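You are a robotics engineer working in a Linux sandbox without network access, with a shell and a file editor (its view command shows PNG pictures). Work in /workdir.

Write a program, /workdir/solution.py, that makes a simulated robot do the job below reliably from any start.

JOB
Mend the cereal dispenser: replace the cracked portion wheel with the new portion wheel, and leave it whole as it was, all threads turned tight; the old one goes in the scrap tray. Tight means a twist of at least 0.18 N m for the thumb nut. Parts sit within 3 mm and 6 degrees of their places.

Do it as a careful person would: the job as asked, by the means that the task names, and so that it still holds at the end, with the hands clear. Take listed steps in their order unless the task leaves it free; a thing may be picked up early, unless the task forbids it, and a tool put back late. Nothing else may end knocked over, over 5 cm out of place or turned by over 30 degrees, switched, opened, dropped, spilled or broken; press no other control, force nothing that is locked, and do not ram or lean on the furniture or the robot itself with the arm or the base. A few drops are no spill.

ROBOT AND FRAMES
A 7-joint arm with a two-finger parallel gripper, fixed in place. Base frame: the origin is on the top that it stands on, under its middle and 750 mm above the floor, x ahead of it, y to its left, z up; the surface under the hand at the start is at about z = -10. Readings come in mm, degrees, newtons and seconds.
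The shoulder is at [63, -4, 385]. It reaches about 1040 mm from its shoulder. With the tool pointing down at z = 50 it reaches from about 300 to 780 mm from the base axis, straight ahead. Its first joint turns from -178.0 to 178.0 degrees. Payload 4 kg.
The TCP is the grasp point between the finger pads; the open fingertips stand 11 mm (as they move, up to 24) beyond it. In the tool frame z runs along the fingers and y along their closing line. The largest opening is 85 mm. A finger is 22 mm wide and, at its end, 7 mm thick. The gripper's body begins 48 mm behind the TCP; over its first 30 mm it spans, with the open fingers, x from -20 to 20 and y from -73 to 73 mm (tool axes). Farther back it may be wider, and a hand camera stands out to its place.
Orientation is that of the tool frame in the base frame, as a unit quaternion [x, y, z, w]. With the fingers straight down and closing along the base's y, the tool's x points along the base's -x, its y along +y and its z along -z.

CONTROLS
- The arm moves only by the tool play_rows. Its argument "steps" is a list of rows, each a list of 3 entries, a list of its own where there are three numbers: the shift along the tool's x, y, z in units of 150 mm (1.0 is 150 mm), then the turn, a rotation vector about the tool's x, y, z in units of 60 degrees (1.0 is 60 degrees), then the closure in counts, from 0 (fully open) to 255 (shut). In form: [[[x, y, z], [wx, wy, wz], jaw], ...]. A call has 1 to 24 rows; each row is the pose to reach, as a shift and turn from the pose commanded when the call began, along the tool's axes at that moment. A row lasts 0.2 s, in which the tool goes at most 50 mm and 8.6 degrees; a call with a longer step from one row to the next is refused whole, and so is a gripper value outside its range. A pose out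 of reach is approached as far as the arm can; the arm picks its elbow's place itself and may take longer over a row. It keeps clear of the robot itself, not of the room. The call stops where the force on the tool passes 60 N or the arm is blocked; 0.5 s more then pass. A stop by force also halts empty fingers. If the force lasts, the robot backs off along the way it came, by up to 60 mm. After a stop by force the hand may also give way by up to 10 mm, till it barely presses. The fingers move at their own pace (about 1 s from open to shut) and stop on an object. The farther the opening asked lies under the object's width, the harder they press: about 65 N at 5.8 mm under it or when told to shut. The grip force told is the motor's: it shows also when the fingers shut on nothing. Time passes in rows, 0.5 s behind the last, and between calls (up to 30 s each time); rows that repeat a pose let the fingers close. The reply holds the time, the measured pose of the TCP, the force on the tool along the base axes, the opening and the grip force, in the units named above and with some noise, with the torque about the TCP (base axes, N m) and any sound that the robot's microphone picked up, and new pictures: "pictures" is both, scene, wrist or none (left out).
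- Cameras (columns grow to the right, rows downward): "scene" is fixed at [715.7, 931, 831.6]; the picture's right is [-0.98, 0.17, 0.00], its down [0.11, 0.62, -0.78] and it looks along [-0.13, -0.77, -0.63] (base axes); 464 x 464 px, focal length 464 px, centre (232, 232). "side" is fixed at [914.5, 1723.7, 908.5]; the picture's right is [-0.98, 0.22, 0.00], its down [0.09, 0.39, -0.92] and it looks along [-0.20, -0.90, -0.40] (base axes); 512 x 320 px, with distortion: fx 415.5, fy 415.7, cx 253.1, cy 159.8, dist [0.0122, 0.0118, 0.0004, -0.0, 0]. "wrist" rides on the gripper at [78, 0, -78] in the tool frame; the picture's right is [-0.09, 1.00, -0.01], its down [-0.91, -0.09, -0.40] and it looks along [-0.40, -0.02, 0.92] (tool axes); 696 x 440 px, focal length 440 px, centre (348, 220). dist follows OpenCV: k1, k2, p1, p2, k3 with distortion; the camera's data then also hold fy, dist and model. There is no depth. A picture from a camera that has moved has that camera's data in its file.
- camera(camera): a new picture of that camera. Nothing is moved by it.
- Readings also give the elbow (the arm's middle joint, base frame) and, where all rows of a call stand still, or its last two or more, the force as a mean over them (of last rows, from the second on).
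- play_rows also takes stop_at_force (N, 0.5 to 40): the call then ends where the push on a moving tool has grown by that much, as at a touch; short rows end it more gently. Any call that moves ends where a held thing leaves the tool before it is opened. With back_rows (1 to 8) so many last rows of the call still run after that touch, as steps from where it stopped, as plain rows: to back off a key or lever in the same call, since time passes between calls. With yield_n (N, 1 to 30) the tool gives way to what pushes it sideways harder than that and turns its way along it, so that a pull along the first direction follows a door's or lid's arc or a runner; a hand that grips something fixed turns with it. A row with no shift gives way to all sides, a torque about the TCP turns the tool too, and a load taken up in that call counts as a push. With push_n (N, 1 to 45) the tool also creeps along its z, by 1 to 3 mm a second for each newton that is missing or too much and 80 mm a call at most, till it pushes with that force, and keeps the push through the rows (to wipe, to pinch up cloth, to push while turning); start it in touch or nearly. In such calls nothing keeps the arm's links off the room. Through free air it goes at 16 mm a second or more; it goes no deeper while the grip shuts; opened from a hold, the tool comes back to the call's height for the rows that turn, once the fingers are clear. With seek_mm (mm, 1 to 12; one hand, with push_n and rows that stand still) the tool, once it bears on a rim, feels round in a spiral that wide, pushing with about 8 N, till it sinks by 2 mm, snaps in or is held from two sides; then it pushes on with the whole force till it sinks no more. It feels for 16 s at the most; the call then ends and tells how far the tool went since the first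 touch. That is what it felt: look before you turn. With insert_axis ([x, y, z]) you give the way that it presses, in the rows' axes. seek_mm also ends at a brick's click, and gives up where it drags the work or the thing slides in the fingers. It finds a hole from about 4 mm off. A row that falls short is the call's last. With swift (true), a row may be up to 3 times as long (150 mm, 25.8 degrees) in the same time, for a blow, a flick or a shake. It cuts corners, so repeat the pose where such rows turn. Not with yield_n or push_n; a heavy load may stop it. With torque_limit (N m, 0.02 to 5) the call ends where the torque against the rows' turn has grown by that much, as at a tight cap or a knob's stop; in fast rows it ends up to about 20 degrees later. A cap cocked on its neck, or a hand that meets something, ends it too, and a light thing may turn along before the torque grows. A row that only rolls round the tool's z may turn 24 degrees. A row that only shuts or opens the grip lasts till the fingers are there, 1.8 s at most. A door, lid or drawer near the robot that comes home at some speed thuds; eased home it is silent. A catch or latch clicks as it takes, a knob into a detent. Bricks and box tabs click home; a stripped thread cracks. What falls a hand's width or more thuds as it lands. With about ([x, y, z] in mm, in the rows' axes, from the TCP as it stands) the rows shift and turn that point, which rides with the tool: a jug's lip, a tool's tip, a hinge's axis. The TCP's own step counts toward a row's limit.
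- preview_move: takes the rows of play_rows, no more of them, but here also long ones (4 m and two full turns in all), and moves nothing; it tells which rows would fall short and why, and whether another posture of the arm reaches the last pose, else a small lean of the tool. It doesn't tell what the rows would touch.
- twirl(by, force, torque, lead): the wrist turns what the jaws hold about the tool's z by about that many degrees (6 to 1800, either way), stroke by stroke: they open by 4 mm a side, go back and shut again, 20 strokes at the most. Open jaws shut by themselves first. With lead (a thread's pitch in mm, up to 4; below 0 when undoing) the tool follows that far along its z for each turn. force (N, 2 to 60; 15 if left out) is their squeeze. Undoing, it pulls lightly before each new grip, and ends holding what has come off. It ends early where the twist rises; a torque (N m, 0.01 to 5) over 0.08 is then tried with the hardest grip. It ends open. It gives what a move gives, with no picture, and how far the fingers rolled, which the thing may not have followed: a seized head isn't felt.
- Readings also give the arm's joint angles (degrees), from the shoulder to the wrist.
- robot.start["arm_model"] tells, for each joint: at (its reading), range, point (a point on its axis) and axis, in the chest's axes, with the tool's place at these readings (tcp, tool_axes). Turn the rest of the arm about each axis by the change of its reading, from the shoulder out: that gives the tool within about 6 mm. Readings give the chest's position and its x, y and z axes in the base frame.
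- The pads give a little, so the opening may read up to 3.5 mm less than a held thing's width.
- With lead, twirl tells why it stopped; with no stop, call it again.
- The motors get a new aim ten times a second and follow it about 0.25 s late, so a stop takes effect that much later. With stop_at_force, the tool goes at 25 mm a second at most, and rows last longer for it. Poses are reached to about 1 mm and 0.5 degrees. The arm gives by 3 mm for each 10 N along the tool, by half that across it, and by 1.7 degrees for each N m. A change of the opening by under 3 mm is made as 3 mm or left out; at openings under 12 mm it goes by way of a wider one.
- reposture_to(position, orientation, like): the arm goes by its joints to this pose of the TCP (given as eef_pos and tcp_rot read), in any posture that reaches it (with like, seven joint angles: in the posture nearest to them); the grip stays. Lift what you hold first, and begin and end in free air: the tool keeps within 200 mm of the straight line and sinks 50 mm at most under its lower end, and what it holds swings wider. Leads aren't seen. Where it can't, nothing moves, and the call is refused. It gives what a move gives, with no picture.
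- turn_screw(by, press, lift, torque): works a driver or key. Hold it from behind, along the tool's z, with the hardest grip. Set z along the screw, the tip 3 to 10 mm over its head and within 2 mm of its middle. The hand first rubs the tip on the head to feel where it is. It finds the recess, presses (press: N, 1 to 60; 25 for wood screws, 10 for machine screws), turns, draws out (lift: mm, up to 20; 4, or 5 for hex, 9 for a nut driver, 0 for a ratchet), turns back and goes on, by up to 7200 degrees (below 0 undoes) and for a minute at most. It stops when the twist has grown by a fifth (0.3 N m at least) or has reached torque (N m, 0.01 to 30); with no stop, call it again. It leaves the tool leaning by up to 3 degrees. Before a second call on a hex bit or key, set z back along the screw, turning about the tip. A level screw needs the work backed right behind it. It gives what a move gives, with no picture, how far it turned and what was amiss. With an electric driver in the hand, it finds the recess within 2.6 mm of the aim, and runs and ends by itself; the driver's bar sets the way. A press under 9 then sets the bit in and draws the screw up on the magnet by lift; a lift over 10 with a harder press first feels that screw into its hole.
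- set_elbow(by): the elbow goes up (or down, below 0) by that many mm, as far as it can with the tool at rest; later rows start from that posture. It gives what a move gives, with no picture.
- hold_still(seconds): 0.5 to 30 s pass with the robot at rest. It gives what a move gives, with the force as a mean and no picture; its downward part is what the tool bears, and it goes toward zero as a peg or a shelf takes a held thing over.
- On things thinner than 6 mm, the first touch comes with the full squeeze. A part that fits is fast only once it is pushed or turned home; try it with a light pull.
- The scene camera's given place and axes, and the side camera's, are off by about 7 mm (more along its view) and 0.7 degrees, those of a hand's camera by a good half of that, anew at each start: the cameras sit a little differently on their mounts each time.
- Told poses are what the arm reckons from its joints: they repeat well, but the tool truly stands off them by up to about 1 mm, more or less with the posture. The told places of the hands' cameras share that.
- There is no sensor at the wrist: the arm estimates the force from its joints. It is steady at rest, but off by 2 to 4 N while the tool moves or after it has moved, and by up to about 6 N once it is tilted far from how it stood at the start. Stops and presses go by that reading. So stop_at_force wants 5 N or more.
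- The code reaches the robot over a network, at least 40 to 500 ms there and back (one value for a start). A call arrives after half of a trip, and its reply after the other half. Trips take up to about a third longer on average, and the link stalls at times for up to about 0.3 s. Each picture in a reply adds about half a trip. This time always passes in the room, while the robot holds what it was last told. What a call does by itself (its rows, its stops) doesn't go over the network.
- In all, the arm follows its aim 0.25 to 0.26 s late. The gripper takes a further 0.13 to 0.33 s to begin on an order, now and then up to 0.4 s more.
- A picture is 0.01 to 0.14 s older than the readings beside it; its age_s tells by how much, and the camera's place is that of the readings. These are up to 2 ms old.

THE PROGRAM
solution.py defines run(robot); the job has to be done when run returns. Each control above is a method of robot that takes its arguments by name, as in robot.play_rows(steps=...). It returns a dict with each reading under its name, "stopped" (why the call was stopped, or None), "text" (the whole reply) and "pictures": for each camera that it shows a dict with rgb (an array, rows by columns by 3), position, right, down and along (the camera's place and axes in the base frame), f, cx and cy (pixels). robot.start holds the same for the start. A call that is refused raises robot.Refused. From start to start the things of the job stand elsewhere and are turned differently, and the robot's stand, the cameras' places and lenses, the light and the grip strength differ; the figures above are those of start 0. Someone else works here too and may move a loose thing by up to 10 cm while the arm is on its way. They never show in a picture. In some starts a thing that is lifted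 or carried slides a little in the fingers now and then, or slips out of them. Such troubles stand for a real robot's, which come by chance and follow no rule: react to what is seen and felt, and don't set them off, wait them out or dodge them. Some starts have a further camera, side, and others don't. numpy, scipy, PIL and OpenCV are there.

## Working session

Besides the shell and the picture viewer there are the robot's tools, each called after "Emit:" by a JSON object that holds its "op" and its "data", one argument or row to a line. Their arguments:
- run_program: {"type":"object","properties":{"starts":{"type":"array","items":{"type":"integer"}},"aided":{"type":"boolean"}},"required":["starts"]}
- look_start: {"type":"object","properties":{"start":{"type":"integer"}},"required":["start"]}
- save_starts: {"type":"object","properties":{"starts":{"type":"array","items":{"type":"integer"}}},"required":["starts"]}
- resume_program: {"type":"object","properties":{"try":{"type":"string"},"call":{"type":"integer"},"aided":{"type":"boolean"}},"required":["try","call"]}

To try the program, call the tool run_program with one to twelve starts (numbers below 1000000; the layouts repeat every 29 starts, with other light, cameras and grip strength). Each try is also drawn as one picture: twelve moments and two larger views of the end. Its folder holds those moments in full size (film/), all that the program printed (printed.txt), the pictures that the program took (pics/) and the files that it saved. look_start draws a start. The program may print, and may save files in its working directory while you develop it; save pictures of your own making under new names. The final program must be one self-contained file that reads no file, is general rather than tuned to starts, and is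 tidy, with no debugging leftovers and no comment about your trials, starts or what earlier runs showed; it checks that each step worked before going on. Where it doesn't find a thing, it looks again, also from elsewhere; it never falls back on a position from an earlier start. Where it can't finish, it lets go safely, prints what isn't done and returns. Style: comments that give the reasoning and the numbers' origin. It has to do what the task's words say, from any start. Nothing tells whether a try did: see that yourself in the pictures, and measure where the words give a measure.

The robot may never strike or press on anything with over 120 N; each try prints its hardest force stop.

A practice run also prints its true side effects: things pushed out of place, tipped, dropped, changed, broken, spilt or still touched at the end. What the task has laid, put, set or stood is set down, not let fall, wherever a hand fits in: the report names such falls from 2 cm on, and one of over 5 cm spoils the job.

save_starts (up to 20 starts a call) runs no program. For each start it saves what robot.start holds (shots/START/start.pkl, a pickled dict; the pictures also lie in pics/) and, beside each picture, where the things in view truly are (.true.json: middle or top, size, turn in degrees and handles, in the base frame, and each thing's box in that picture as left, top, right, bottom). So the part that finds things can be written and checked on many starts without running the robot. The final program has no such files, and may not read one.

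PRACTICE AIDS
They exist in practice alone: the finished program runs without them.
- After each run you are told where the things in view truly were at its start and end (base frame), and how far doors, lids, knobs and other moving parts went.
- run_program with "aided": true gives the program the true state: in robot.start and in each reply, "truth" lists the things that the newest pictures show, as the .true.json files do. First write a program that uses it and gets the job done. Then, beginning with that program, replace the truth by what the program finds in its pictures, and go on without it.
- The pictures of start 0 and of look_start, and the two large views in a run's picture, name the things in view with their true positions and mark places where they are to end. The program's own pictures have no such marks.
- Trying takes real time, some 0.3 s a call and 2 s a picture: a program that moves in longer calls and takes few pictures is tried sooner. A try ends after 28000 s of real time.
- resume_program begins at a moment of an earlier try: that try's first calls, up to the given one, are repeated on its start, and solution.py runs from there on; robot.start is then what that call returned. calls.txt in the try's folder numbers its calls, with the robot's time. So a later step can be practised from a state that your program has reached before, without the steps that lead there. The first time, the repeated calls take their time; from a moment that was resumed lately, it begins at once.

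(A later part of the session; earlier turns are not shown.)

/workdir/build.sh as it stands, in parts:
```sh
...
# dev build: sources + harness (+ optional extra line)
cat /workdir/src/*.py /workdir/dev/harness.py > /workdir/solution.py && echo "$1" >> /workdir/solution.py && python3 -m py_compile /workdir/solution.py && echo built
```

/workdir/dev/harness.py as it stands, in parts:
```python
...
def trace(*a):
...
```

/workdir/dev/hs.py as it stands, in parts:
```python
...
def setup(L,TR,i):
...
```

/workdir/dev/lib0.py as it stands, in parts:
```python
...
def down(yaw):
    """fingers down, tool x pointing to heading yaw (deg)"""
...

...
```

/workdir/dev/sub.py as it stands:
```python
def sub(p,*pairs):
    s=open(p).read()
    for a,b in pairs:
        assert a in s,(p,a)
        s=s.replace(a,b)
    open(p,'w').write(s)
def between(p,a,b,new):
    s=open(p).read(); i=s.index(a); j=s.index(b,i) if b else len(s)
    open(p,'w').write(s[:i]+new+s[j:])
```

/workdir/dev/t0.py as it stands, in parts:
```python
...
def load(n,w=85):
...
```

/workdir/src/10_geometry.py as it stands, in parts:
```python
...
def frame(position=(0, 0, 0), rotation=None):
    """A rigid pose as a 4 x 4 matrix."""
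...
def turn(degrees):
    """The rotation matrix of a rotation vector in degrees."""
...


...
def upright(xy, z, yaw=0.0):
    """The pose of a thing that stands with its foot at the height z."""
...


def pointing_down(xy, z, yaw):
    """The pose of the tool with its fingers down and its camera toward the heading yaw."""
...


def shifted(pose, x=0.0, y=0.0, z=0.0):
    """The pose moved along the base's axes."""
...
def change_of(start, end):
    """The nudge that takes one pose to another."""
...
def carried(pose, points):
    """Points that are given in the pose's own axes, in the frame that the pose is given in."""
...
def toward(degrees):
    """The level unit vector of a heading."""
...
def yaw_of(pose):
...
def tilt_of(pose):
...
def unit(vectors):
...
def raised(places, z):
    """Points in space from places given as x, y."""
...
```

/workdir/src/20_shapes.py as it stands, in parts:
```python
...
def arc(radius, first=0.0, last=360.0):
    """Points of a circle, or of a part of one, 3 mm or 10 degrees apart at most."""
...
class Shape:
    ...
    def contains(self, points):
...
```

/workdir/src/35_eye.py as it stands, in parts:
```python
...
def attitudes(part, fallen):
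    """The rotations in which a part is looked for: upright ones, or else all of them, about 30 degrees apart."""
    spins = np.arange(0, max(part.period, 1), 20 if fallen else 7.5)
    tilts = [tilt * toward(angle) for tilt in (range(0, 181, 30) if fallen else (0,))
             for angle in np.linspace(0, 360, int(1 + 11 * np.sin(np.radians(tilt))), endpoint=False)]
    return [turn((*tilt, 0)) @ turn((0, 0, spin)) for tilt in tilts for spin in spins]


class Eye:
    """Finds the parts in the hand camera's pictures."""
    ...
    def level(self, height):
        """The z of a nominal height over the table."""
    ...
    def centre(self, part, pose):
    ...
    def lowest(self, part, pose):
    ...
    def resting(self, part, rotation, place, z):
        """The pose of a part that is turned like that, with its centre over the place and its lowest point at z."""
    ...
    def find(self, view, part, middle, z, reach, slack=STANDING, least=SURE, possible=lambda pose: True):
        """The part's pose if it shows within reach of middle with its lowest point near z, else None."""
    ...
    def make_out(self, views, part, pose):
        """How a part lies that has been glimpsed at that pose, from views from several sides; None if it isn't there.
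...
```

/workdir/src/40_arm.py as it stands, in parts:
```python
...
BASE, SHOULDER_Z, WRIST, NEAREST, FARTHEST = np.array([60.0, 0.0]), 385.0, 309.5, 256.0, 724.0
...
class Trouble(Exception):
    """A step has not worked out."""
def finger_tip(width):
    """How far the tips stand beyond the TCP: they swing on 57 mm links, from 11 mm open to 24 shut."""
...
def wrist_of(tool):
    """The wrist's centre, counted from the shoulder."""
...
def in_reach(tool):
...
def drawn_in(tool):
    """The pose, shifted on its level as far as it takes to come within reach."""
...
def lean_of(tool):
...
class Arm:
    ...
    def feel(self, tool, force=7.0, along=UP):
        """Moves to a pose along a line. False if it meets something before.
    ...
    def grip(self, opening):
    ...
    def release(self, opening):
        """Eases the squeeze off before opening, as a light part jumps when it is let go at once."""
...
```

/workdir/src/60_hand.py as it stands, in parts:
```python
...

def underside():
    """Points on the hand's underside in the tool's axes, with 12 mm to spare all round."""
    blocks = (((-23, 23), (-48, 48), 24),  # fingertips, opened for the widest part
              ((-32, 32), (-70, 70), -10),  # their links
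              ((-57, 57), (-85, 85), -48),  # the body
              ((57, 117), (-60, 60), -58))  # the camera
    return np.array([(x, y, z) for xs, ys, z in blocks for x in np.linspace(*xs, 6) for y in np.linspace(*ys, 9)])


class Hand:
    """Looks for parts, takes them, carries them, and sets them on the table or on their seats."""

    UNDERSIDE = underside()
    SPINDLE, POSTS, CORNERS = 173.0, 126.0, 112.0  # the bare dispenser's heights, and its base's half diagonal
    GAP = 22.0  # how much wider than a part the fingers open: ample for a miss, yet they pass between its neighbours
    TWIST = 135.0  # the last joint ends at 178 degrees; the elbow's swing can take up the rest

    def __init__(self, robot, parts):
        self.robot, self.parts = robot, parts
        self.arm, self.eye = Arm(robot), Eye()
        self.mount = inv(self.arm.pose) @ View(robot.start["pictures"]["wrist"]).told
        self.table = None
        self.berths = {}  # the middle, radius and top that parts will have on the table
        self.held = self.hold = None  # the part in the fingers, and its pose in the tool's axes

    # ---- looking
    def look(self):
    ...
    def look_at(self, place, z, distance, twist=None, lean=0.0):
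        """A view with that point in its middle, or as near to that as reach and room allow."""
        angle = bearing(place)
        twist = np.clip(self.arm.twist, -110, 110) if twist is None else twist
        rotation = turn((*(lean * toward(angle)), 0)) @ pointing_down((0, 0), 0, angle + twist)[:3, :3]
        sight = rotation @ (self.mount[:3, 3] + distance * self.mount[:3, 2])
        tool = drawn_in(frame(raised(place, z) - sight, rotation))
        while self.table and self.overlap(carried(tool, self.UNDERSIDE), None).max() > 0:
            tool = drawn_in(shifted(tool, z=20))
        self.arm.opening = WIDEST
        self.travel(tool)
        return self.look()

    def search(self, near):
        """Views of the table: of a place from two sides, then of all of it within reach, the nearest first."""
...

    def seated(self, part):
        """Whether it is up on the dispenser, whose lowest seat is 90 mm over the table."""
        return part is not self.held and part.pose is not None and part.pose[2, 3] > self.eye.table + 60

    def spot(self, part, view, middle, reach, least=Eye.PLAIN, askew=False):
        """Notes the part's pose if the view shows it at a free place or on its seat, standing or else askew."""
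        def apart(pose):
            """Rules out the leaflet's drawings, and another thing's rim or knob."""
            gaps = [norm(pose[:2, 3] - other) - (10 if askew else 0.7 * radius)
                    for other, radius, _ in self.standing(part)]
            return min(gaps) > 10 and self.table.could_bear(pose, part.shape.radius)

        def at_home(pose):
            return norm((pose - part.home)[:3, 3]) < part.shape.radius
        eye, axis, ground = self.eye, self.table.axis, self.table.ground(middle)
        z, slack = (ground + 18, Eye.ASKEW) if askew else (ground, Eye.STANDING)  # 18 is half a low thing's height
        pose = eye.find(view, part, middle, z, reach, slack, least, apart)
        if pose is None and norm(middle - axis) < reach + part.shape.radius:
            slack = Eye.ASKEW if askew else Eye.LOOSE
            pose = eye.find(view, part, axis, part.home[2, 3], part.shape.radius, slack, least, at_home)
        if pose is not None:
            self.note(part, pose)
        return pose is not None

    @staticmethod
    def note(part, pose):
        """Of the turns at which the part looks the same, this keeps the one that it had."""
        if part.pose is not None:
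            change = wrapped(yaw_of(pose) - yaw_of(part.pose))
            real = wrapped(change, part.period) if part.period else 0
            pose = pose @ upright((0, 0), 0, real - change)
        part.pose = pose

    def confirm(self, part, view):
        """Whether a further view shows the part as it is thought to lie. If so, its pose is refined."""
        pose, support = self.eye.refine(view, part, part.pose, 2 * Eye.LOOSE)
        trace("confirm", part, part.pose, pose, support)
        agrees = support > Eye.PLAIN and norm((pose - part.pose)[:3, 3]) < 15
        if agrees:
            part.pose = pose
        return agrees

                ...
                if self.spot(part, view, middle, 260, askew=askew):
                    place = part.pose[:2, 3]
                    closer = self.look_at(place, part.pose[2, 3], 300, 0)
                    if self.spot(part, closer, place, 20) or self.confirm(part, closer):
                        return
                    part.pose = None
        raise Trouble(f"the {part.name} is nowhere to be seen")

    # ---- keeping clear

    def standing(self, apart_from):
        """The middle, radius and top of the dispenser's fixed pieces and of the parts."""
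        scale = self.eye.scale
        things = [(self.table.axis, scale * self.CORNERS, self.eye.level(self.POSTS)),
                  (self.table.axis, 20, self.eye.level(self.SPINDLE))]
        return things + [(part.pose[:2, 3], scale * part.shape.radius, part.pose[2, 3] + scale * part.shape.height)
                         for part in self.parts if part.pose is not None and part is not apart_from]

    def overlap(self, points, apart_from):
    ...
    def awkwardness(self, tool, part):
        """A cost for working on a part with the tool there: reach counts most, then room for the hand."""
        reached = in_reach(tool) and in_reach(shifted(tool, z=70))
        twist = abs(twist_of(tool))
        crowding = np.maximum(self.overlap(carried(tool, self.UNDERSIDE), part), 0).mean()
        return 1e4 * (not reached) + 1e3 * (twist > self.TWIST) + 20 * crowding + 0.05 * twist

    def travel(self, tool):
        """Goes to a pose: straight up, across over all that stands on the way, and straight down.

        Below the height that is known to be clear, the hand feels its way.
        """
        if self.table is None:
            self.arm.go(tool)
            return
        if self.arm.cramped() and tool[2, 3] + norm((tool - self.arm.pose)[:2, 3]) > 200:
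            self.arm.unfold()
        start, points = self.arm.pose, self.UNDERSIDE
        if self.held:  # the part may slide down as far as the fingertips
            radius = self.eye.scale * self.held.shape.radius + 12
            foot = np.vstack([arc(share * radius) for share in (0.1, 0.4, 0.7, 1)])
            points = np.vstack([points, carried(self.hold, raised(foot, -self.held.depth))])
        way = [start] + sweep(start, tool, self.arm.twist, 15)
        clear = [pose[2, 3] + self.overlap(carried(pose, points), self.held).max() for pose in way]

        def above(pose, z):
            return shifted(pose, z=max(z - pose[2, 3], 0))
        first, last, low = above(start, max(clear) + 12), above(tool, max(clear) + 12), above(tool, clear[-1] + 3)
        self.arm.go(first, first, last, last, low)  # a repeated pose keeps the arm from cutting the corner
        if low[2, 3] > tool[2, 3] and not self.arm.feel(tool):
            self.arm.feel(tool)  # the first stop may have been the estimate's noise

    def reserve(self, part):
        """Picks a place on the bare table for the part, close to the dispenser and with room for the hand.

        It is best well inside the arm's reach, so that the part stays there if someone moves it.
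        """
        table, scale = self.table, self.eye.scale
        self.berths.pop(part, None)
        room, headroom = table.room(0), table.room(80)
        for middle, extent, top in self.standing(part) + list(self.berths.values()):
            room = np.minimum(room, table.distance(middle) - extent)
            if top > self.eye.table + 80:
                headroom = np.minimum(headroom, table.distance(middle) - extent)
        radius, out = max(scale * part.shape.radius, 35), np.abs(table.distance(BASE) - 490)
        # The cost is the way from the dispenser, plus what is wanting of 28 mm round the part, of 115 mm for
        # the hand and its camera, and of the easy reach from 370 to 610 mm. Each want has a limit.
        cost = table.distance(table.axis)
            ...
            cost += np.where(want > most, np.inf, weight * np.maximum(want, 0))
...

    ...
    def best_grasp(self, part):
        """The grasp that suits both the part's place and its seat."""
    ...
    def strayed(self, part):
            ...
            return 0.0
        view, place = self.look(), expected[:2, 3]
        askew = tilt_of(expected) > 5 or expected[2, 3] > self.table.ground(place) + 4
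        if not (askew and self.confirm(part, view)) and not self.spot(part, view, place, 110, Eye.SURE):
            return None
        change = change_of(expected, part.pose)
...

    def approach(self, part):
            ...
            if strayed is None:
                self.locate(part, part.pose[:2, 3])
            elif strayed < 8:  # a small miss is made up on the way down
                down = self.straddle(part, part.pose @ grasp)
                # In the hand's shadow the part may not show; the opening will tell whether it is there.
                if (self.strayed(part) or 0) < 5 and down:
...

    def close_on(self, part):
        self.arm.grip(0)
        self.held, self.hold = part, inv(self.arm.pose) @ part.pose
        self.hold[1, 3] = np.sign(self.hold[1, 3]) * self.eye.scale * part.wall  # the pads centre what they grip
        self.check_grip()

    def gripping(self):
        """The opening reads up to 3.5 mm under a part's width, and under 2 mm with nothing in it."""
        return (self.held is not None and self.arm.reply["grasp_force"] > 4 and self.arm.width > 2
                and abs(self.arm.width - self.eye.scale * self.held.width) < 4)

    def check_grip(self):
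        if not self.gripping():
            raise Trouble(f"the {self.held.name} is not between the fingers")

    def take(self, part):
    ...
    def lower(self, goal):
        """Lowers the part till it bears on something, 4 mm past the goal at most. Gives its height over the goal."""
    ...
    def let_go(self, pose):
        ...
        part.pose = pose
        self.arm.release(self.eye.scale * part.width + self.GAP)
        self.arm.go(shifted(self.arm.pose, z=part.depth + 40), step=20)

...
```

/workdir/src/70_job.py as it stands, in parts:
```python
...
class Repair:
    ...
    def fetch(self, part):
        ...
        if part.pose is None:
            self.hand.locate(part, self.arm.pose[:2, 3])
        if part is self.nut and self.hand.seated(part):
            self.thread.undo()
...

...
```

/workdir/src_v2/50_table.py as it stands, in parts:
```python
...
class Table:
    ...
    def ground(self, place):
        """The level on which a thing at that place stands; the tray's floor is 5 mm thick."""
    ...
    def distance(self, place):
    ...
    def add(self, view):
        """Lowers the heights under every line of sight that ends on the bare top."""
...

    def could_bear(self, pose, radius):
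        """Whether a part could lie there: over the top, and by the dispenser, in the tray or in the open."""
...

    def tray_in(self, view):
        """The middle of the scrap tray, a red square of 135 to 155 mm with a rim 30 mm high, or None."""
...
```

View /workdir/start0/pics/000_scene.png

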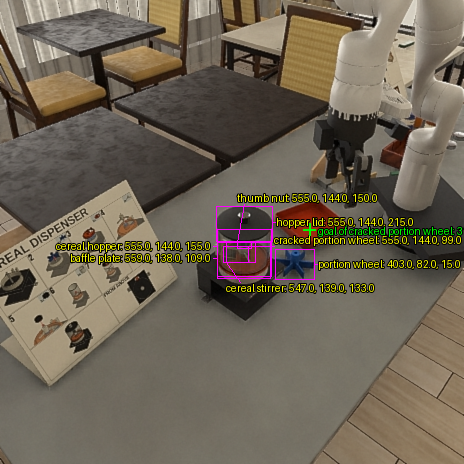

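```bash
cd /workdir && cat > /tmp/ed3.py <<'EOF'
import sys; sys.path.insert(0,'/workdir/dev')
from sub import *
H='/workdir/src/60_hand.py'
between(H,'def underside():','class Hand:','''def hull(spare):
    """Points on the hand and the wrist in the tool's axes, with so many mm to spare all round."""
    slices = ((-11, 11, 36, 12),  # the pads, opened for the widest part
              (-20, 20, 58, -22),  # their links
              (-45, 45, 73, -60),  # the body
              (69, 105, 48, -70),  # the camera
              *[(-45, 45, 45, z) for z in range(-120, -361, -60)])  # the wrist
    return np.array([(x, y, z + spare) for first, last, half, z in slices
                     for x in np.linspace(first - spare, last + spare, 6)
                     for y in np.linspace(-half - spare, half + spare, 9)])


''')
sub(H,('UNDERSIDE = underside()','HULL = hull(12)'),('self.UNDERSIDE','self.HULL'),
('''        self.held = self.hold = None  # the part in the fingers, and its pose in the tool's axes
''','''        self.decoys = []  # where the search has found something that only looks like the part
        self.held = self.hold = self.span = None  # the part in the fingers, its pose in the tool's axes, its width
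'''),('20 * crowding','45 * crowding'))
between(H,'    def seated(self, part):','    @staticmethod\n    def note','''    def seated(self, part):
        """Whether it is in the stack: upright on the axis, where the lowest seat is 90 mm over the table."""
        return (part is not self.held and part.pose is not None and part.pose[2, 3] > self.eye.table + 60
                and norm(part.pose[:2, 3] - self.table.axis) < 12 and tilt_of(part.pose) < 20)

    def handy(self, part):
        """Whether it can be taken from above: from the stack, or where it stands with room for the hand."""
        free = tilt_of(part.pose) < 1 and norm(part.pose[:2, 3] - self.table.axis) > self.CORNERS + 30
        return self.seated(part) or (free and in_reach(part.pose @ self.best_grasp(part)))

    def spot(self, part, view, middle, reach, least=Eye.PLAIN, fallen=False):
        """Notes the part's pose if the view shows it at a free place or on the dispenser, standing or else fallen."""
        def apart(pose):
            """Rules out the leaflet's drawings, and another thing's rim or knob."""
            place = eye.centre(part, pose)[:2]
            gaps = [norm(place - other) - (10 if fallen else 0.7 * radius)
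                    for other, radius, _ in self.standing(part) + self.decoys * fallen]
            return min(gaps) > 10 and self.table.could_bear(place, part.shape.radius)

        def on_top(pose):
            return norm(pose[:2, 3] - axis) < self.CORNERS and (apart(pose) or at_home(pose))

        def at_home(pose):
            return norm((pose - part.home)[:3, 3]) < part.shape.radius
        eye, axis = self.eye, self.table.axis
        tries = [(middle, self.table.ground(middle), reach, Eye.FALLEN if fallen else Eye.STANDING, least, apart)]
        if norm(middle - axis) < reach + part.shape.radius:
            floors = {other.seat for other in self.parts if other.seat <= part.seat}
            tries += ([(axis, eye.level(z), self.CORNERS, Eye.FALLEN, least, on_top) for z in floors] if fallen else
                      [(axis, part.home[2, 3], part.shape.radius, Eye.LOOSE, least, at_home)])
        for where in tries:
            pose = eye.find(view, part, *where)
            if pose is not None:
                self.note(part, pose)
                return True
        return False

''')
between(H,'    def confirm(self, part, view):','    # ---- keeping clear','''    def examine(self, part):
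        """Looks closely at a part that has been glimpsed, and notes how it lies. False if it isn't the part."""
        eye, side = self.eye, 1 if self.arm.twist > 0 else -1
        *place, z = eye.centre(part, part.pose)
        views = [self.look_at(np.array(place), z, 230, side * twist) for twist in (110, 0, -110)]
        pose = part.pose = eye.make_out(views, part, part.pose)
        if pose is None:
            self.decoys.append((np.array(place), 0, z))
        elif tilt_of(pose) < 6 and pose[2, 3] < self.table.ground(pose[:2, 3]) + 5:
            part.pose = upright(pose[:2, 3], self.table.ground(pose[:2, 3]), yaw_of(pose))
        for view in views:
            self.table.add(view)
        return pose is not None

    def locate(self, part, near):
        """Searches till the part is found. It is more likely to stand, so two views are tried for that first."""
        views, self.decoys = self.search(near), []
        while pair := list(islice(views, 2)):
            for fallen, (view, middle) in product((False, True), pair):
                if self.spot(part, view, middle, 260, Eye.SURE if fallen else Eye.PLAIN, fallen) and self.examine(part):
                    return
        raise Trouble(f"the {part.name} is nowhere to be seen")

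''')
sub(H,('''        return things + [(part.pose[:2, 3], scale * part.shape.radius, part.pose[2, 3] + scale * part.shape.height)
                         for part in self.parts if part.pose is not None and part is not apart_from]
''','''        return things + [(part.pose[:2, 3], scale * part.shape.radius, part.pose[2, 3] + scale * part.shape.height)
                         for part in self.parts if part.pose is not None and part is not apart_from]
'''),
('''            foot = np.vstack([arc(share * radius) for share in (0.1, 0.4, 0.7, 1)])
            points = np.vstack([points, carried(self.hold, raised(foot, -self.held.depth))])
''','''            disc = np.vstack([arc(share * radius) for share in (0.1, 0.4, 0.7, 1)])
            ends = [carried(self.hold, raised(disc, z)) for z in (-self.held.depth, self.held.shape.height)]
            points = np.vstack([points, *ends])
'''),
('''    def reserve(self, part):
''','''    def room(self, part, height):
        """How far each cell of the table is from anything over that height, apart from the part."""
        room = self.table.room(height)
        for middle, extent, top in self.standing(part) + list(self.berths.values()):
            if top > self.eye.table + height:
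                room = np.minimum(room, self.table.distance(middle) - extent)
        return room

    def reserve(self, part):
'''),
('''        room, headroom = table.room(0), table.room(80)
        for middle, extent, top in self.standing(part) + list(self.berths.values()):
            room = np.minimum(room, table.distance(middle) - extent)
            if top > self.eye.table + 80:
                headroom = np.minimum(headroom, table.distance(middle) - extent)
''','''        room, headroom = self.room(part, 0), self.room(part, 80)
'''),
('''        view, place = self.look(), expected[:2, 3]
        askew = tilt_of(expected) > 5 or expected[2, 3] > self.table.ground(place) + 4
        if not (askew and self.confirm(part, view)) and not self.spot(part, view, place, 110, Eye.SURE):
''','''        if not self.spot(part, self.look(), expected[:2, 3], 110, Eye.SURE):
'''),
('''                self.locate(part, part.pose[:2, 3])
''','''                self.locate(part, part.pose[:2, 3])
                if not self.handy(part):
                    break
'''),
('''        self.held, self.hold = part, inv(self.arm.pose) @ part.pose
''','''        self.held, self.hold, self.span = part, inv(self.arm.pose) @ part.pose, self.eye.scale * part.width
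'''),
('abs(self.arm.width - self.eye.scale * self.held.width) < 4','abs(self.arm.width - self.span) < 4'),
('self.arm.release(self.eye.scale * part.width + self.GAP)','self.arm.release(self.span + self.GAP)'),
)
T='/workdir/src/50_table.py'
between(T,'    def could_bear','    def tray_in','''    def could_bear(self, place, radius):
        """Whether a part could lie there: by the dispenser, in the tray or in the open."""
        in_the_open = (self.heights[self.distance(place) < radius] < 200).any()
        return norm(place - self.axis) < 150 or self.ground(place) > self.z or in_the_open

''')
sub('/workdir/src/35_eye.py',('''    tilts = [tilt * toward(angle) for tilt in (range(0, 181, 30) if fallen else (0,))
''','''    steepest = fallen * (90 if part.wall else 180)  # the hopper looks the same on its head
    tilts = [tilt * toward(angle) for tilt in range(0, steepest + 1, 30)
'''))
J='/workdir/src/70_job.py'
sub(J,('''            self.hand.locate(part, self.arm.pose[:2, 3])
''','''            Salvage(self.hand, part).stand_up(self.arm.pose[:2, 3])
'''))
open('/workdir/src/65_salvage.py','w').write('''

# ---------------------------------------------------------------- fallen parts

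def fingers(width, gap):
    """Points that the fingers cover, with 1.5 mm to spare, while they close by gap on that width."""
    side = width / 2 + np.arange(2, gap / 2 + 8.5, 3)
    return np.array(list(product(np.linspace(-12.5, 12.5, 9), np.r_[-side, side],
                                 np.arange(finger_tip(width) + 1.5, -48, -3))))


class Salvage:
    """Finds a part that has slipped out of the fingers, and stands it in the open again.

    The hand can't lean far enough to turn a part right over. But the parts are so flat that they
    tip upright from some 70 degrees; else they come to lie on their side, and a further pass does it.
    """

    HULL = hull(2)
    STEEPEST = 75.0  # at this lean the wrist just clears the table

    def __init__(self, hand, part):
        self.hand, self.arm, self.eye, self.part = hand, hand.arm, hand.eye, part
        self.missed = []  # the tool's poses from which the part was not got

    def handles(self):
        """Where the part can be gripped: poses in its axes whose y is the closing line, each with its width."""
        part, scale = self.part, self.eye.scale
        usual = (0, part.wall, part.shape.height - part.depth / 2, part.width, 22.5)
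        for (*place, width, first), step in ((usual, 15), (part.spare, part.period or 15))[:1 + bool(part.spare)]:
            for yaw in first + np.arange(0, 360, step):
                yield upright((0, 0), 0, yaw) @ frame(scale * np.array(place)), scale * width

    def clears(self, pose, grasp, points):
        """Whether the hand stays over the level on which the part lies in that pose."""
        tool = pose @ grasp
        return lean_of(tool) <= self.STEEPEST and carried(tool, points)[:, 2].min() > self.eye.lowest(self.part, pose)

    def awkwardness(self, tool):
        """The hand's own cost, and more if it points far away from the base or back at it.

        The first would turn the wrist over, the second would bend it to its limit.
        """
        outward = tool[:2, 2] @ unit(wrist_of(tool)[:2])
        return self.hand.awkwardness(tool, self.part) + 1e3 * (not -0.7 < outward < -0.45 * tool[2, 2])

    def plans(self):
        """Ways to take the part, each as a cost, the grasp, its width and the rotation for setting the part down."""
        part = self.part
        for handle, width in self.handles():
            points = np.vstack([fingers(width, Hand.GAP), self.HULL])
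            for lean, flip in product(range(0, 360, 8), (0, 180)):
                pads = handle @ frame(rotation=turn((0, lean, 0)) @ turn((0, 0, flip)))
                for deep, aside in product((10, 7, 4), (0, -4, 4, -8, 8)):  # where on the pads the handle comes to lie
                    grasp = pads @ frame((aside, 0, deep - finger_tip(width)))
                    if (self.clears(part.pose, grasp, points)
                            and not part.shape.contains(carried(grasp, points) / self.eye.scale).any()
                            and all(norm(change_of(tool, part.pose @ grasp)) > 25 for tool in self.missed)):
                        tilts = (frame(rotation=turn(tilt * grasp[:3, 1])) for tilt in sorted(range(-180, 180, 4), key=abs))
                        end = next((pose for pose in tilts if self.clears(pose, grasp, points)), part.pose)
                        # A degree that is left counts ten times a degree of lean; a shallow grip counts as well.
                        cost = 3 * tilt_of(end) + 0.3 * lean_of(part.pose @ grasp) + 3 * (abs(aside) - deep)
                        yield cost + self.awkwardness(part.pose @ grasp), grasp, width, end[:3, :3]
                        break

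    def pick_up(self, grasp, width):
        """Takes the part along the fingers and draws it back that way, which frees it from under an edge."""
        hand, arm, part = self.hand, self.arm, self.part
        tool = part.pose @ grasp
        back = tool @ frame((0, 0, -60))
        self.missed.append(tool)
        arm.opening = width + Hand.GAP
        hand.travel(back)
        if arm.pose[2, 3] < back[2, 3] + 3 and any(arm.feel(tool, along=tool[:3, 2]) for _ in range(2)):
            arm.grip(0)
            hand.held, hand.hold, hand.span = part, inv(grasp), width
        arm.feel(back, 25, tool[:3, 2])
        trace("picked", part, hand.gripping(), arm.width, tool)
        if not hand.gripping():
            hand.held = None
        return hand.gripping()

    def put_down(self, rotation):
        """Sets the part down, turned like that, where it has room to tip over and the hand to lean."""
        hand, arm, part, table = self.hand, self.arm, self.part, self.hand.table
        hand.berths.pop(part, None)
        room = hand.room(part, 0)[::8, ::8] - self.eye.scale * part.shape.radius
        choices = []
        for place, spare in zip(table.cells[::8, ::8][room > 10], room[room > 10]):
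            cost = 3 * max(70 - spare, 0) + max(abs(norm(place - BASE) - 490) - 60, 0)  # near the middle of the reach
            for yaw in range(0, 360, 20):
                tool = self.eye.resting(part, turn((0, 0, yaw)) @ rotation, place, table.z) @ inv(hand.hold)
                choices.append((cost + self.awkwardness(tool), tool))
        if not choices:
            raise Trouble(f"there is no room on the table for the {part.name}")
        _, tool = min(choices, key=lambda choice: choice[0])
        hand.travel(shifted(tool, z=60))
        hand.lower(tool @ hand.hold)
        trace("tipped", part, arm.pose @ hand.hold, tool)
        hand.held = None
        arm.release(hand.span + Hand.GAP)
        arm.feel(arm.pose @ frame((0, 0, -60)), 25, tool[:3, 2])

    def straighten(self):
        """Takes the lean out of the hand while it rises over everything."""
        tool = self.arm.pose
        self.hand.travel(drawn_in(pointing_down(tool[:2, 3], 380, yaw_of(tool))))

    def stand_up(self, near):
        hand, part = self.hand, self.part
        for _ in range(6):
            hand.locate(part, near)
            trace("found", part, part.pose)
            if hand.handy(part):
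                return
            cost, grasp, width, rotation = min(self.plans(), key=lambda plan: plan[0], default=(np.inf,) * 4)
            trace("plan", part, cost, grasp, width, rotation)
            if cost > 1e4:
                break
            if self.pick_up(grasp, width):
                self.straighten()
                self.put_down(rotation)
            near, part.pose = self.arm.pose[:2, 3], None
            self.straighten()
        part.pose = None
        raise Trouble(f"the {part.name} can't be stood up")
''')
EOF
python3 /tmp/ed3.py && ./build.sh && cat dev/tl.py | head -70; cat runs/041_start98/printed.txt | tail -5; python3 - <<'EOF'
import pickle
l=pickle.load(open('/workdir/runs/041_start98/log.pkl','rb'))
for n,kw,r in l:
    if r.get('truth'):
        for t in r['truth']: print(t)
        break
EOF
```

```text
built
"""timeline: tl.py run first last [-t only traces]"""
exec(open('/workdir/dev/all.py').read())
TN={'lid':'hopper lid','hopper':'cereal hopper','thumb nut':'thumb nut','stirrer':'cereal stirrer','baffle plate':'baffle plate','cracked wheel':'cracked portion wheel','new wheel':'portion wheel'}
def true_sz(s):
    T=start_truth(s%29); names=['cracked portion wheel','baffle plate','cereal stirrer','thumb nut','cereal hopper','hopper lid','portion wheel']
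    h=[90,142,116,136,142,162,162.3,178.3,120,230,222,256,0,52]
    return np.polyfit(h,np.concatenate([T[n]['foot_top_z'] for n in names]),1),T
def f(x):
    if isinstance(x,np.ndarray) and x.shape==(4,4): return '(%.1f %.1f %.1f y%.1f t%.1f)'%(*x[:3,3],yaw_of(x),tilt_of(x))
    if isinstance(x,np.ndarray) and x.size>20: return '..'
    if isinstance(x,(float,np.floating)): return '%.3g'%x
    return str(x)
def timeline(d,a=0,b=10**6,only=False):
    L=Log(d); TR=pickle.load(open(L.d+'/trace.pkl','rb')); print(d,true_sz(L.start)[0])
    last={}
    for i,(n,kw,r) in enumerate(L.log):
        T=L.truth(i); ch=[]
        for k,t in T.items():
            v=(t.get('centre',t.get('top')),t['yaw'],t.get('tilt'),t.get('foot_top_z',[0])[0])
            if k in last and last[k]!=v: ch.append('%s %d %d foot %d y%d t%s'%(k[:12],*v[0][:2],v[3],v[1],v[2]))
            last[k]=v
        if not a<=i<=b: continue
        if n=='camera':
            if ch or not only: print(i,'PIC',L.files[i].split('/')[-1][:4],'TRUE' if ch else '',*ch)
        elif not only:
            p,w=L.state(i); print(i,'t%.0f'%r['time'],len(kw.get('steps',[])),*['%s=%s'%(k[:6],v) for k,v in kw.items() if k!='steps'],'%.1f %.1f %.1f tw%.0f'%(*p[:3,3],twist_of(p)),'w',w,'g%.0f'%r['grasp_force'],'F%.0f %.0f %.0f'%tuple(r['force']),'Tz',r['torque'][2],(r['stopped'] or '')[11:40],*ch)
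        for t in TR:
            if t[0]==i: print('   ',i,*map(f,t[1:]))
if __name__=='__main__':
    A=[x for x in sys.argv[1:] if x!='-t']; timeline(A[0],*map(int,A[1:]),only='-t' in sys.argv)
scrap the cracked wheel the cracked wheel is not between the fingers
{'name': 'cereal stirrer', 'centre': [673.0, -288.0, 7.0], 'size': [65.0, 75.0, 19.0], 'yaw': -45.0, 'tilt': 0, 'foot_top_z': [-3.0, 16.0]}
CRASH SystemError
real 359 s, cpu 14, calls 156
{'name': 'portion wheel', 'centre': [556.0, -211.0, 22.0], 'size': [104.0, 92.0, 50.0], 'yaw': 178.0, 'tilt': 0, 'foot_top_z': [-3.0, 47.0]}
{'name': 'baffle plate', 'centre': [476.0, -37.0, 118.0], 'size': [129.0, 146.0, 19.0], 'yaw': -34.0, 'tilt': 0, 'foot_top_z': [109.0, 128.0]}
{'name': 'cereal stirrer', 'centre': [479.0, -49.0, 144.0], 'size': [65.0, 75.0, 19.0], 'yaw': -34.0, 'tilt': 0, 'foot_top_z': [134.0, 153.0]}
{'name': 'cereal hopper', 'centre': [471.0, -44.0, 166.0], 'size': [124.0, 124.0, 106.0], 'yaw': -34.0, 'tilt': 0, 'foot_top_z': [113.0, 219.0]}
{'name': 'hopper lid', 'centre': [471.0, -44.0, 228.0], 'size': [127.0, 127.0, 33.0], 'yaw': -34.0, 'tilt': 0, 'foot_top_z': [211.0, 244.0]}
{'name': 'thumb nut', 'centre': [471.0, -44.0, 161.0], 'size': [32.0, 32.0, 15.0], 'yaw': -34.0, 'tilt': 0, 'foot_top_z': [154.0, 169.0]}
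{'name': 'cracked portion wheel', 'centre': [471.0, -44.0, 109.0], 'size': [104.0, 92.0, 50.0], 'yaw': -34.0, 'tilt': 0, 'foot_top_z': [84.0, 134.0]}
{'name': 'scrap', 'top': [750.0, -94.0, 1.0], 'size': [136.0, 136.0], 'yaw': -22.0}
```

```bash
cd /workdir && python3 - <<'EOF'
import sys; sys.path.insert(0,'/workdir/dev')
from sub import *
sub('/workdir/src/60_hand.py',('''            if not self.gripping():
                break
            over_disp''','''            if not self.gripping() or lean_of(self.hold) > 45:  # held from the side, it can't be stood upright
                break
            over_disp'''))
sub('/workdir/src/65_salvage.py',('hull(2)','hull(4)'))
EOF
cat > dev/t_plan.py <<'EOF'
exec(open('/workdir/dev/hs.py').read())
L=Log('041_start98'); TR=pickle.load(open(L.d+'/trace.pkl','rb'))
h=setup(L,TR,len(L.log)-1); h.berths={}; h.decoys=[]; h.arm=None
for p in h.parts: p.home=upright(h.table.axis,h.eye.level(p.seat))
for p in h.parts[:6]:
    old=p.pose; h.reserve(p); place=h.berths.pop(p)[0]
    for tilt in (180,150,90,30):
      for az in (0,50,100):
        p.pose=h.eye.resting(p,turn((0,0,az))@turn((tilt,0,0)),place,h.eye.table); t0=time.time()
        S=Salvage(h,p); P=list(S.plans())
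        if not P: print(p.name,tilt,az,'none'); continue
        c,g,w,r=min(P,key=lambda x:x[0]); tool=p.pose@g
        print(p.name,tilt,az,'n',len(P),'cost %.0f w %.0f lean %.0f cam %s end tilt %.0f lean %.0f awk %.0f  %.1fs'%(c,w,lean_of(tool),'up' if tool[2,0]>0 else 'dn',tilt_of(r),lean_of(frame(rotation=r)@g),S.awkwardness(tool),time.time()-t0))
    p.pose=old
EOF
python3 dev/t_plan.py
```

```text
lid 180 0 n 144 cost 274 w 4 lean 24 cam dn end tilt 84 lean 72 awk 2  3.1s
lid 180 50 n 144 cost 275 w 4 lean 24 cam dn end tilt 84 lean 72 awk 4  3.1s
lid 180 100 n 144 cost 275 w 4 lean 24 cam dn end tilt 84 lean 72 awk 3  3.2s
lid 150 0 n 112 cost 276 w 4 lean 27 cam dn end tilt 84 lean 72 awk 4  3.1s
lid 150 50 n 112 cost 272 w 4 lean 15 cam up end tilt 84 lean 72 awk 4  3.1s
lid 150 100 n 112 cost 270 w 4 lean 15 cam up end tilt 84 lean 72 awk 2  3.1s
lid 90 0 n 14 cost 13350 w 4 lean 66 cam up end tilt 84 lean 72 awk 13066  2.9s
lid 90 50 n 14 cost 2901 w 4 lean 73 cam up end tilt 84 lean 72 awk 2615  2.8s
lid 90 100 n 14 cost 1660 w 4 lean 67 cam up end tilt 84 lean 72 awk 1376  2.8s
lid 30 0 none
lid 30 50 none
lid 30 100 none
hopper 180 0 none
hopper 180 50 none
hopper 180 100 none
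hopper 150 0 none
hopper 150 50 none
hopper 150 100 none
hopper 90 0 none
hopper 90 50 none
hopper 90 100 none
hopper 30 0 none
hopper 30 50 none
hopper 30 100 none
thumb nut 180 0 none
thumb nut 180 50 none
thumb nut 180 100 none
thumb nut 150 0 none
thumb nut 150 50 none
thumb nut 150 100 none
thumb nut 90 0 none
thumb nut 90 50 none
thumb nut 90 100 none
thumb nut 30 0 none
thumb nut 30 50 none
thumb nut 30 100 none
stirrer 180 0 n 39 cost 285 w 4 lean 16 cam dn end tilt 92 lean 72 awk 5  1.1s
stirrer 180 50 n 39 cost 314 w 4 lean 0 cam up end tilt 108 lean 72 awk 2  1.1s
stirrer 180 100 n 39 cost 287 w 4 lean 16 cam dn end tilt 92 lean 72 awk 6  1.1s
stirrer 150 0 n 26 cost 149 w 4 lean 40 cam dn end tilt 44 lean 72 awk 5  1.0s
stirrer 150 50 n 26 cost 283 w 4 lean 18 cam up end tilt 92 lean 72 awk 2  1.0s
stirrer 150 100 n 26 cost 282 w 4 lean 18 cam up end tilt 92 lean 72 awk 0  1.0s
stirrer 90 0 n 18 cost 32 w 4 lean 33 cam dn end tilt 16 lean 60 awk 4  1.3s
stirrer 90 50 n 18 cost 28 w 4 lean 33 cam dn end tilt 16 lean 60 awk 0  1.3s
stirrer 90 100 n 18 cost 90 w 4 lean 35 cam up end tilt 36 lean 72 awk 1  1.3s
stirrer 30 0 n 23 cost 10 w 4 lean 27 cam dn end tilt 4 lean 0 awk 2  1.7s
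stirrer 30 50 n 23 cost 1050 w 4 lean 36 cam up end tilt 12 lean 48 awk 1003  1.7s
stirrer 30 100 n 23 cost 50 w 4 lean 36 cam up end tilt 12 lean 48 awk 3  1.7s
baffle plate 180 0 n 23 cost 511 w 14 lean 16 cam dn end tilt 124 lean 72 awk 123  1.1s
baffle plate 180 50 n 23 cost 324 w 14 lean 0 cam up end tilt 108 lean 72 awk 0  1.2s
baffle plate 180 100 n 23 cost 305 w 14 lean 8 cam dn end tilt 100 lean 72 awk 2  1.1s
baffle plate 150 0 n 32 cost 318 w 14 lean 14 cam dn end tilt 92 lean 72 awk 38  1.6s
baffle plate 150 50 n 32 cost 217 w 14 lean 2 cam dn end tilt 76 lean 72 awk 0  1.7s
baffle plate 150 100 n 32 cost 179 w 14 lean 18 cam dn end tilt 60 lean 72 awk 2  1.6s
baffle plate 90 0 n 38 cost 39 w 14 lean 30 cam up end tilt 12 lean 48 awk 15  1.7s
baffle plate 90 50 n 38 cost 7 w 14 lean 14 cam dn end tilt 8 lean 68 awk 0  1.7s
baffle plate 90 100 n 38 cost 10 w 14 lean 14 cam dn end tilt 8 lean 68 awk 2  1.7s
baffle plate 30 0 n 31 cost 12 w 14 lean 22 cam up end tilt 8 lean 44 awk 3  2.1s
baffle plate 30 50 n 31 cost 10 w 14 lean 22 cam up end tilt 8 lean 44 awk 0  2.1s
baffle plate 30 100 n 31 cost 21 w 14 lean 42 cam dn end tilt 8 lean 20 awk 3  2.1s
cracked wheel 180 0 none
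cracked wheel 180 50 none
cracked wheel 180 100 none
cracked wheel 150 0 none
cracked wheel 150 50 none
cracked wheel 150 100 none
cracked wheel 90 0 none
cracked wheel 90 50 none
cracked wheel 90 100 none
cracked wheel 30 0 none
cracked wheel 30 50 none
cracked wheel 30 100 none
```

```bash
cd /workdir && python3 - <<'EOF'
import sys; sys.path.insert(0,'/workdir/dev')
from sub import *
S='/workdir/src/65_salvage.py'
between(S,'def fingers(','class Salvage','''def swept(width):
    """Points that the hand covers while it closes on that width, with 1.5 mm to spare at the fingers."""
    side, body = width / 2 + np.arange(2, Hand.GAP / 2 + 8.5, 3), hull(4)
    fingers = product(np.linspace(-12.5, 12.5, 9), np.r_[-side, side], np.arange(finger_tip(width) + 1.5, -22, -3))
    return np.vstack([list(fingers), body[body[:, 2] < 0]])


''')
sub(S,('    HULL = hull(4)\n',''),('np.vstack([fingers(width, Hand.GAP), self.HULL])','swept(width)'))
EOF
python3 dev/t_plan.py | grep -v " 100 "
```

```text
lid 180 0 n 350 cost 238 w 4 lean 48 cam dn end tilt 60 lean 72 awk 31  2.7s
lid 180 50 n 350 cost 224 w 4 lean 48 cam dn end tilt 60 lean 72 awk 17  2.8s
lid 150 0 n 274 cost 152 w 25 lean 58 cam up end tilt 32 lean 60 awk 48  2.7s
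lid 150 50 n 274 cost 157 w 4 lean 36 cam dn end tilt 44 lean 72 awk 2  2.8s
lid 90 0 n 480 cost -5 w 25 lean 23 cam dn end tilt 0 lean 68 awk 6  2.3s
lid 90 50 n 480 cost -8 w 25 lean 23 cam dn end tilt 0 lean 68 awk 3  2.2s
lid 30 0 n 772 cost -21 w 25 lean 29 cam up end tilt 0 lean 4 awk 0  2.1s
lid 30 50 n 772 cost -20 w 25 lean 26 cam dn end tilt 0 lean 4 awk 2  2.2s
hopper 180 0 none
hopper 180 50 none
hopper 150 0 none
hopper 150 50 none
hopper 90 0 none
hopper 90 50 none
hopper 30 0 n 68 cost -21 w 4 lean 28 cam dn end tilt 0 lean 4 awk 0  3.5s
hopper 30 50 n 68 cost -22 w 4 lean 26 cam dn end tilt 0 lean 4 awk 0  3.5s
thumb nut 180 0 n 48 cost 341 w 31 lean 0 cam dn end tilt 116 lean 64 awk 5  0.7s
thumb nut 180 50 n 48 cost 341 w 31 lean 0 cam dn end tilt 116 lean 64 awk 5  0.7s
thumb nut 150 0 n 168 cost 311 w 31 lean 4 cam up end tilt 104 lean 44 awk 18  0.8s
thumb nut 150 50 n 168 cost 309 w 31 lean 4 cam up end tilt 104 lean 44 awk 17  0.8s
thumb nut 90 0 n 108 cost 152 w 31 lean 8 cam dn end tilt 52 lean 40 awk 14  0.6s
thumb nut 90 50 n 108 cost 167 w 31 lean 27 cam up end tilt 48 lean 68 awk 24  0.6s
thumb nut 30 0 n 136 cost 37 w 31 lean 14 cam dn end tilt 0 lean 36 awk 21  0.8s
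thumb nut 30 50 n 136 cost 22 w 31 lean 11 cam up end tilt 8 lean 20 awk 7  0.7s
stirrer 180 0 n 84 cost 224 w 4 lean 32 cam dn end tilt 76 lean 72 awk 8  0.9s
stirrer 180 50 n 84 cost 296 w 4 lean 24 cam up end tilt 96 lean 60 awk 22  0.9s
stirrer 150 0 n 58 cost 122 w 4 lean 40 cam dn end tilt 44 lean 72 awk 8  0.9s
stirrer 150 50 n 58 cost 182 w 4 lean 20 cam dn end tilt 68 lean 72 awk 2  0.9s
stirrer 90 0 n 293 cost 2 w 23 lean 37 cam dn end tilt 0 lean 60 awk 3  1.0s
stirrer 90 50 n 293 cost 28 w 4 lean 33 cam dn end tilt 16 lean 60 awk 0  1.0s
stirrer 30 0 n 711 cost -15 w 23 lean 11 cam dn end tilt 0 lean 28 awk 2  1.2s
stirrer 30 50 n 711 cost -17 w 23 lean 11 cam dn end tilt 0 lean 28 awk 0  1.2s
baffle plate 180 0 n 28 cost 458 w 14 lean 24 cam dn end tilt 132 lean 72 awk 73  1.0s
baffle plate 180 50 n 28 cost 306 w 14 lean 0 cam up end tilt 108 lean 72 awk 0  1.0s
baffle plate 150 50 n 37 cost 211 w 14 lean 2 cam dn end tilt 76 lean 72 awk 0  1.3s
baffle plate 90 0 n 278 cost 40 w 14 lean 22 cam up end tilt 16 lean 52 awk 6  1.3s
baffle plate 90 50 n 278 cost 7 w 14 lean 14 cam dn end tilt 8 lean 68 awk 0  1.4s
baffle plate 30 0 n 745 cost 7 w 37 lean 4 cam up end tilt 0 lean 28 awk 6  1.5s
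baffle plate 30 50 n 745 cost 2 w 37 lean 4 cam dn end tilt 0 lean 28 awk 0  1.5s
cracked wheel 180 0 n 180 cost 193 w 4 lean 48 cam up end tilt 60 lean 72 awk 29  1.5s
cracked wheel 180 50 n 180 cost 183 w 4 lean 48 cam up end tilt 60 lean 72 awk 19  1.5s
cracked wheel 150 0 n 160 cost 139 w 4 lean 47 cam up end tilt 44 lean 64 awk 23  1.3s
cracked wheel 150 50 n 160 cost 111 w 4 lean 62 cam up end tilt 32 lean 60 awk 26  1.3s
cracked wheel 90 0 n 414 cost -17 w 23 lean 23 cam dn end tilt 0 lean 68 awk 6  1.0s
cracked wheel 90 50 n 414 cost -11 w 23 lean 43 cam up end tilt 0 lean 52 awk 6  1.1s
cracked wheel 30 0 n 910 cost -22 w 23 lean 4 cam dn end tilt 0 lean 28 awk 6  0.9s
cracked wheel 30 50 n 910 cost -18 w 23 lean 38 cam up end tilt 0 lean 20 awk 1  0.9s
```

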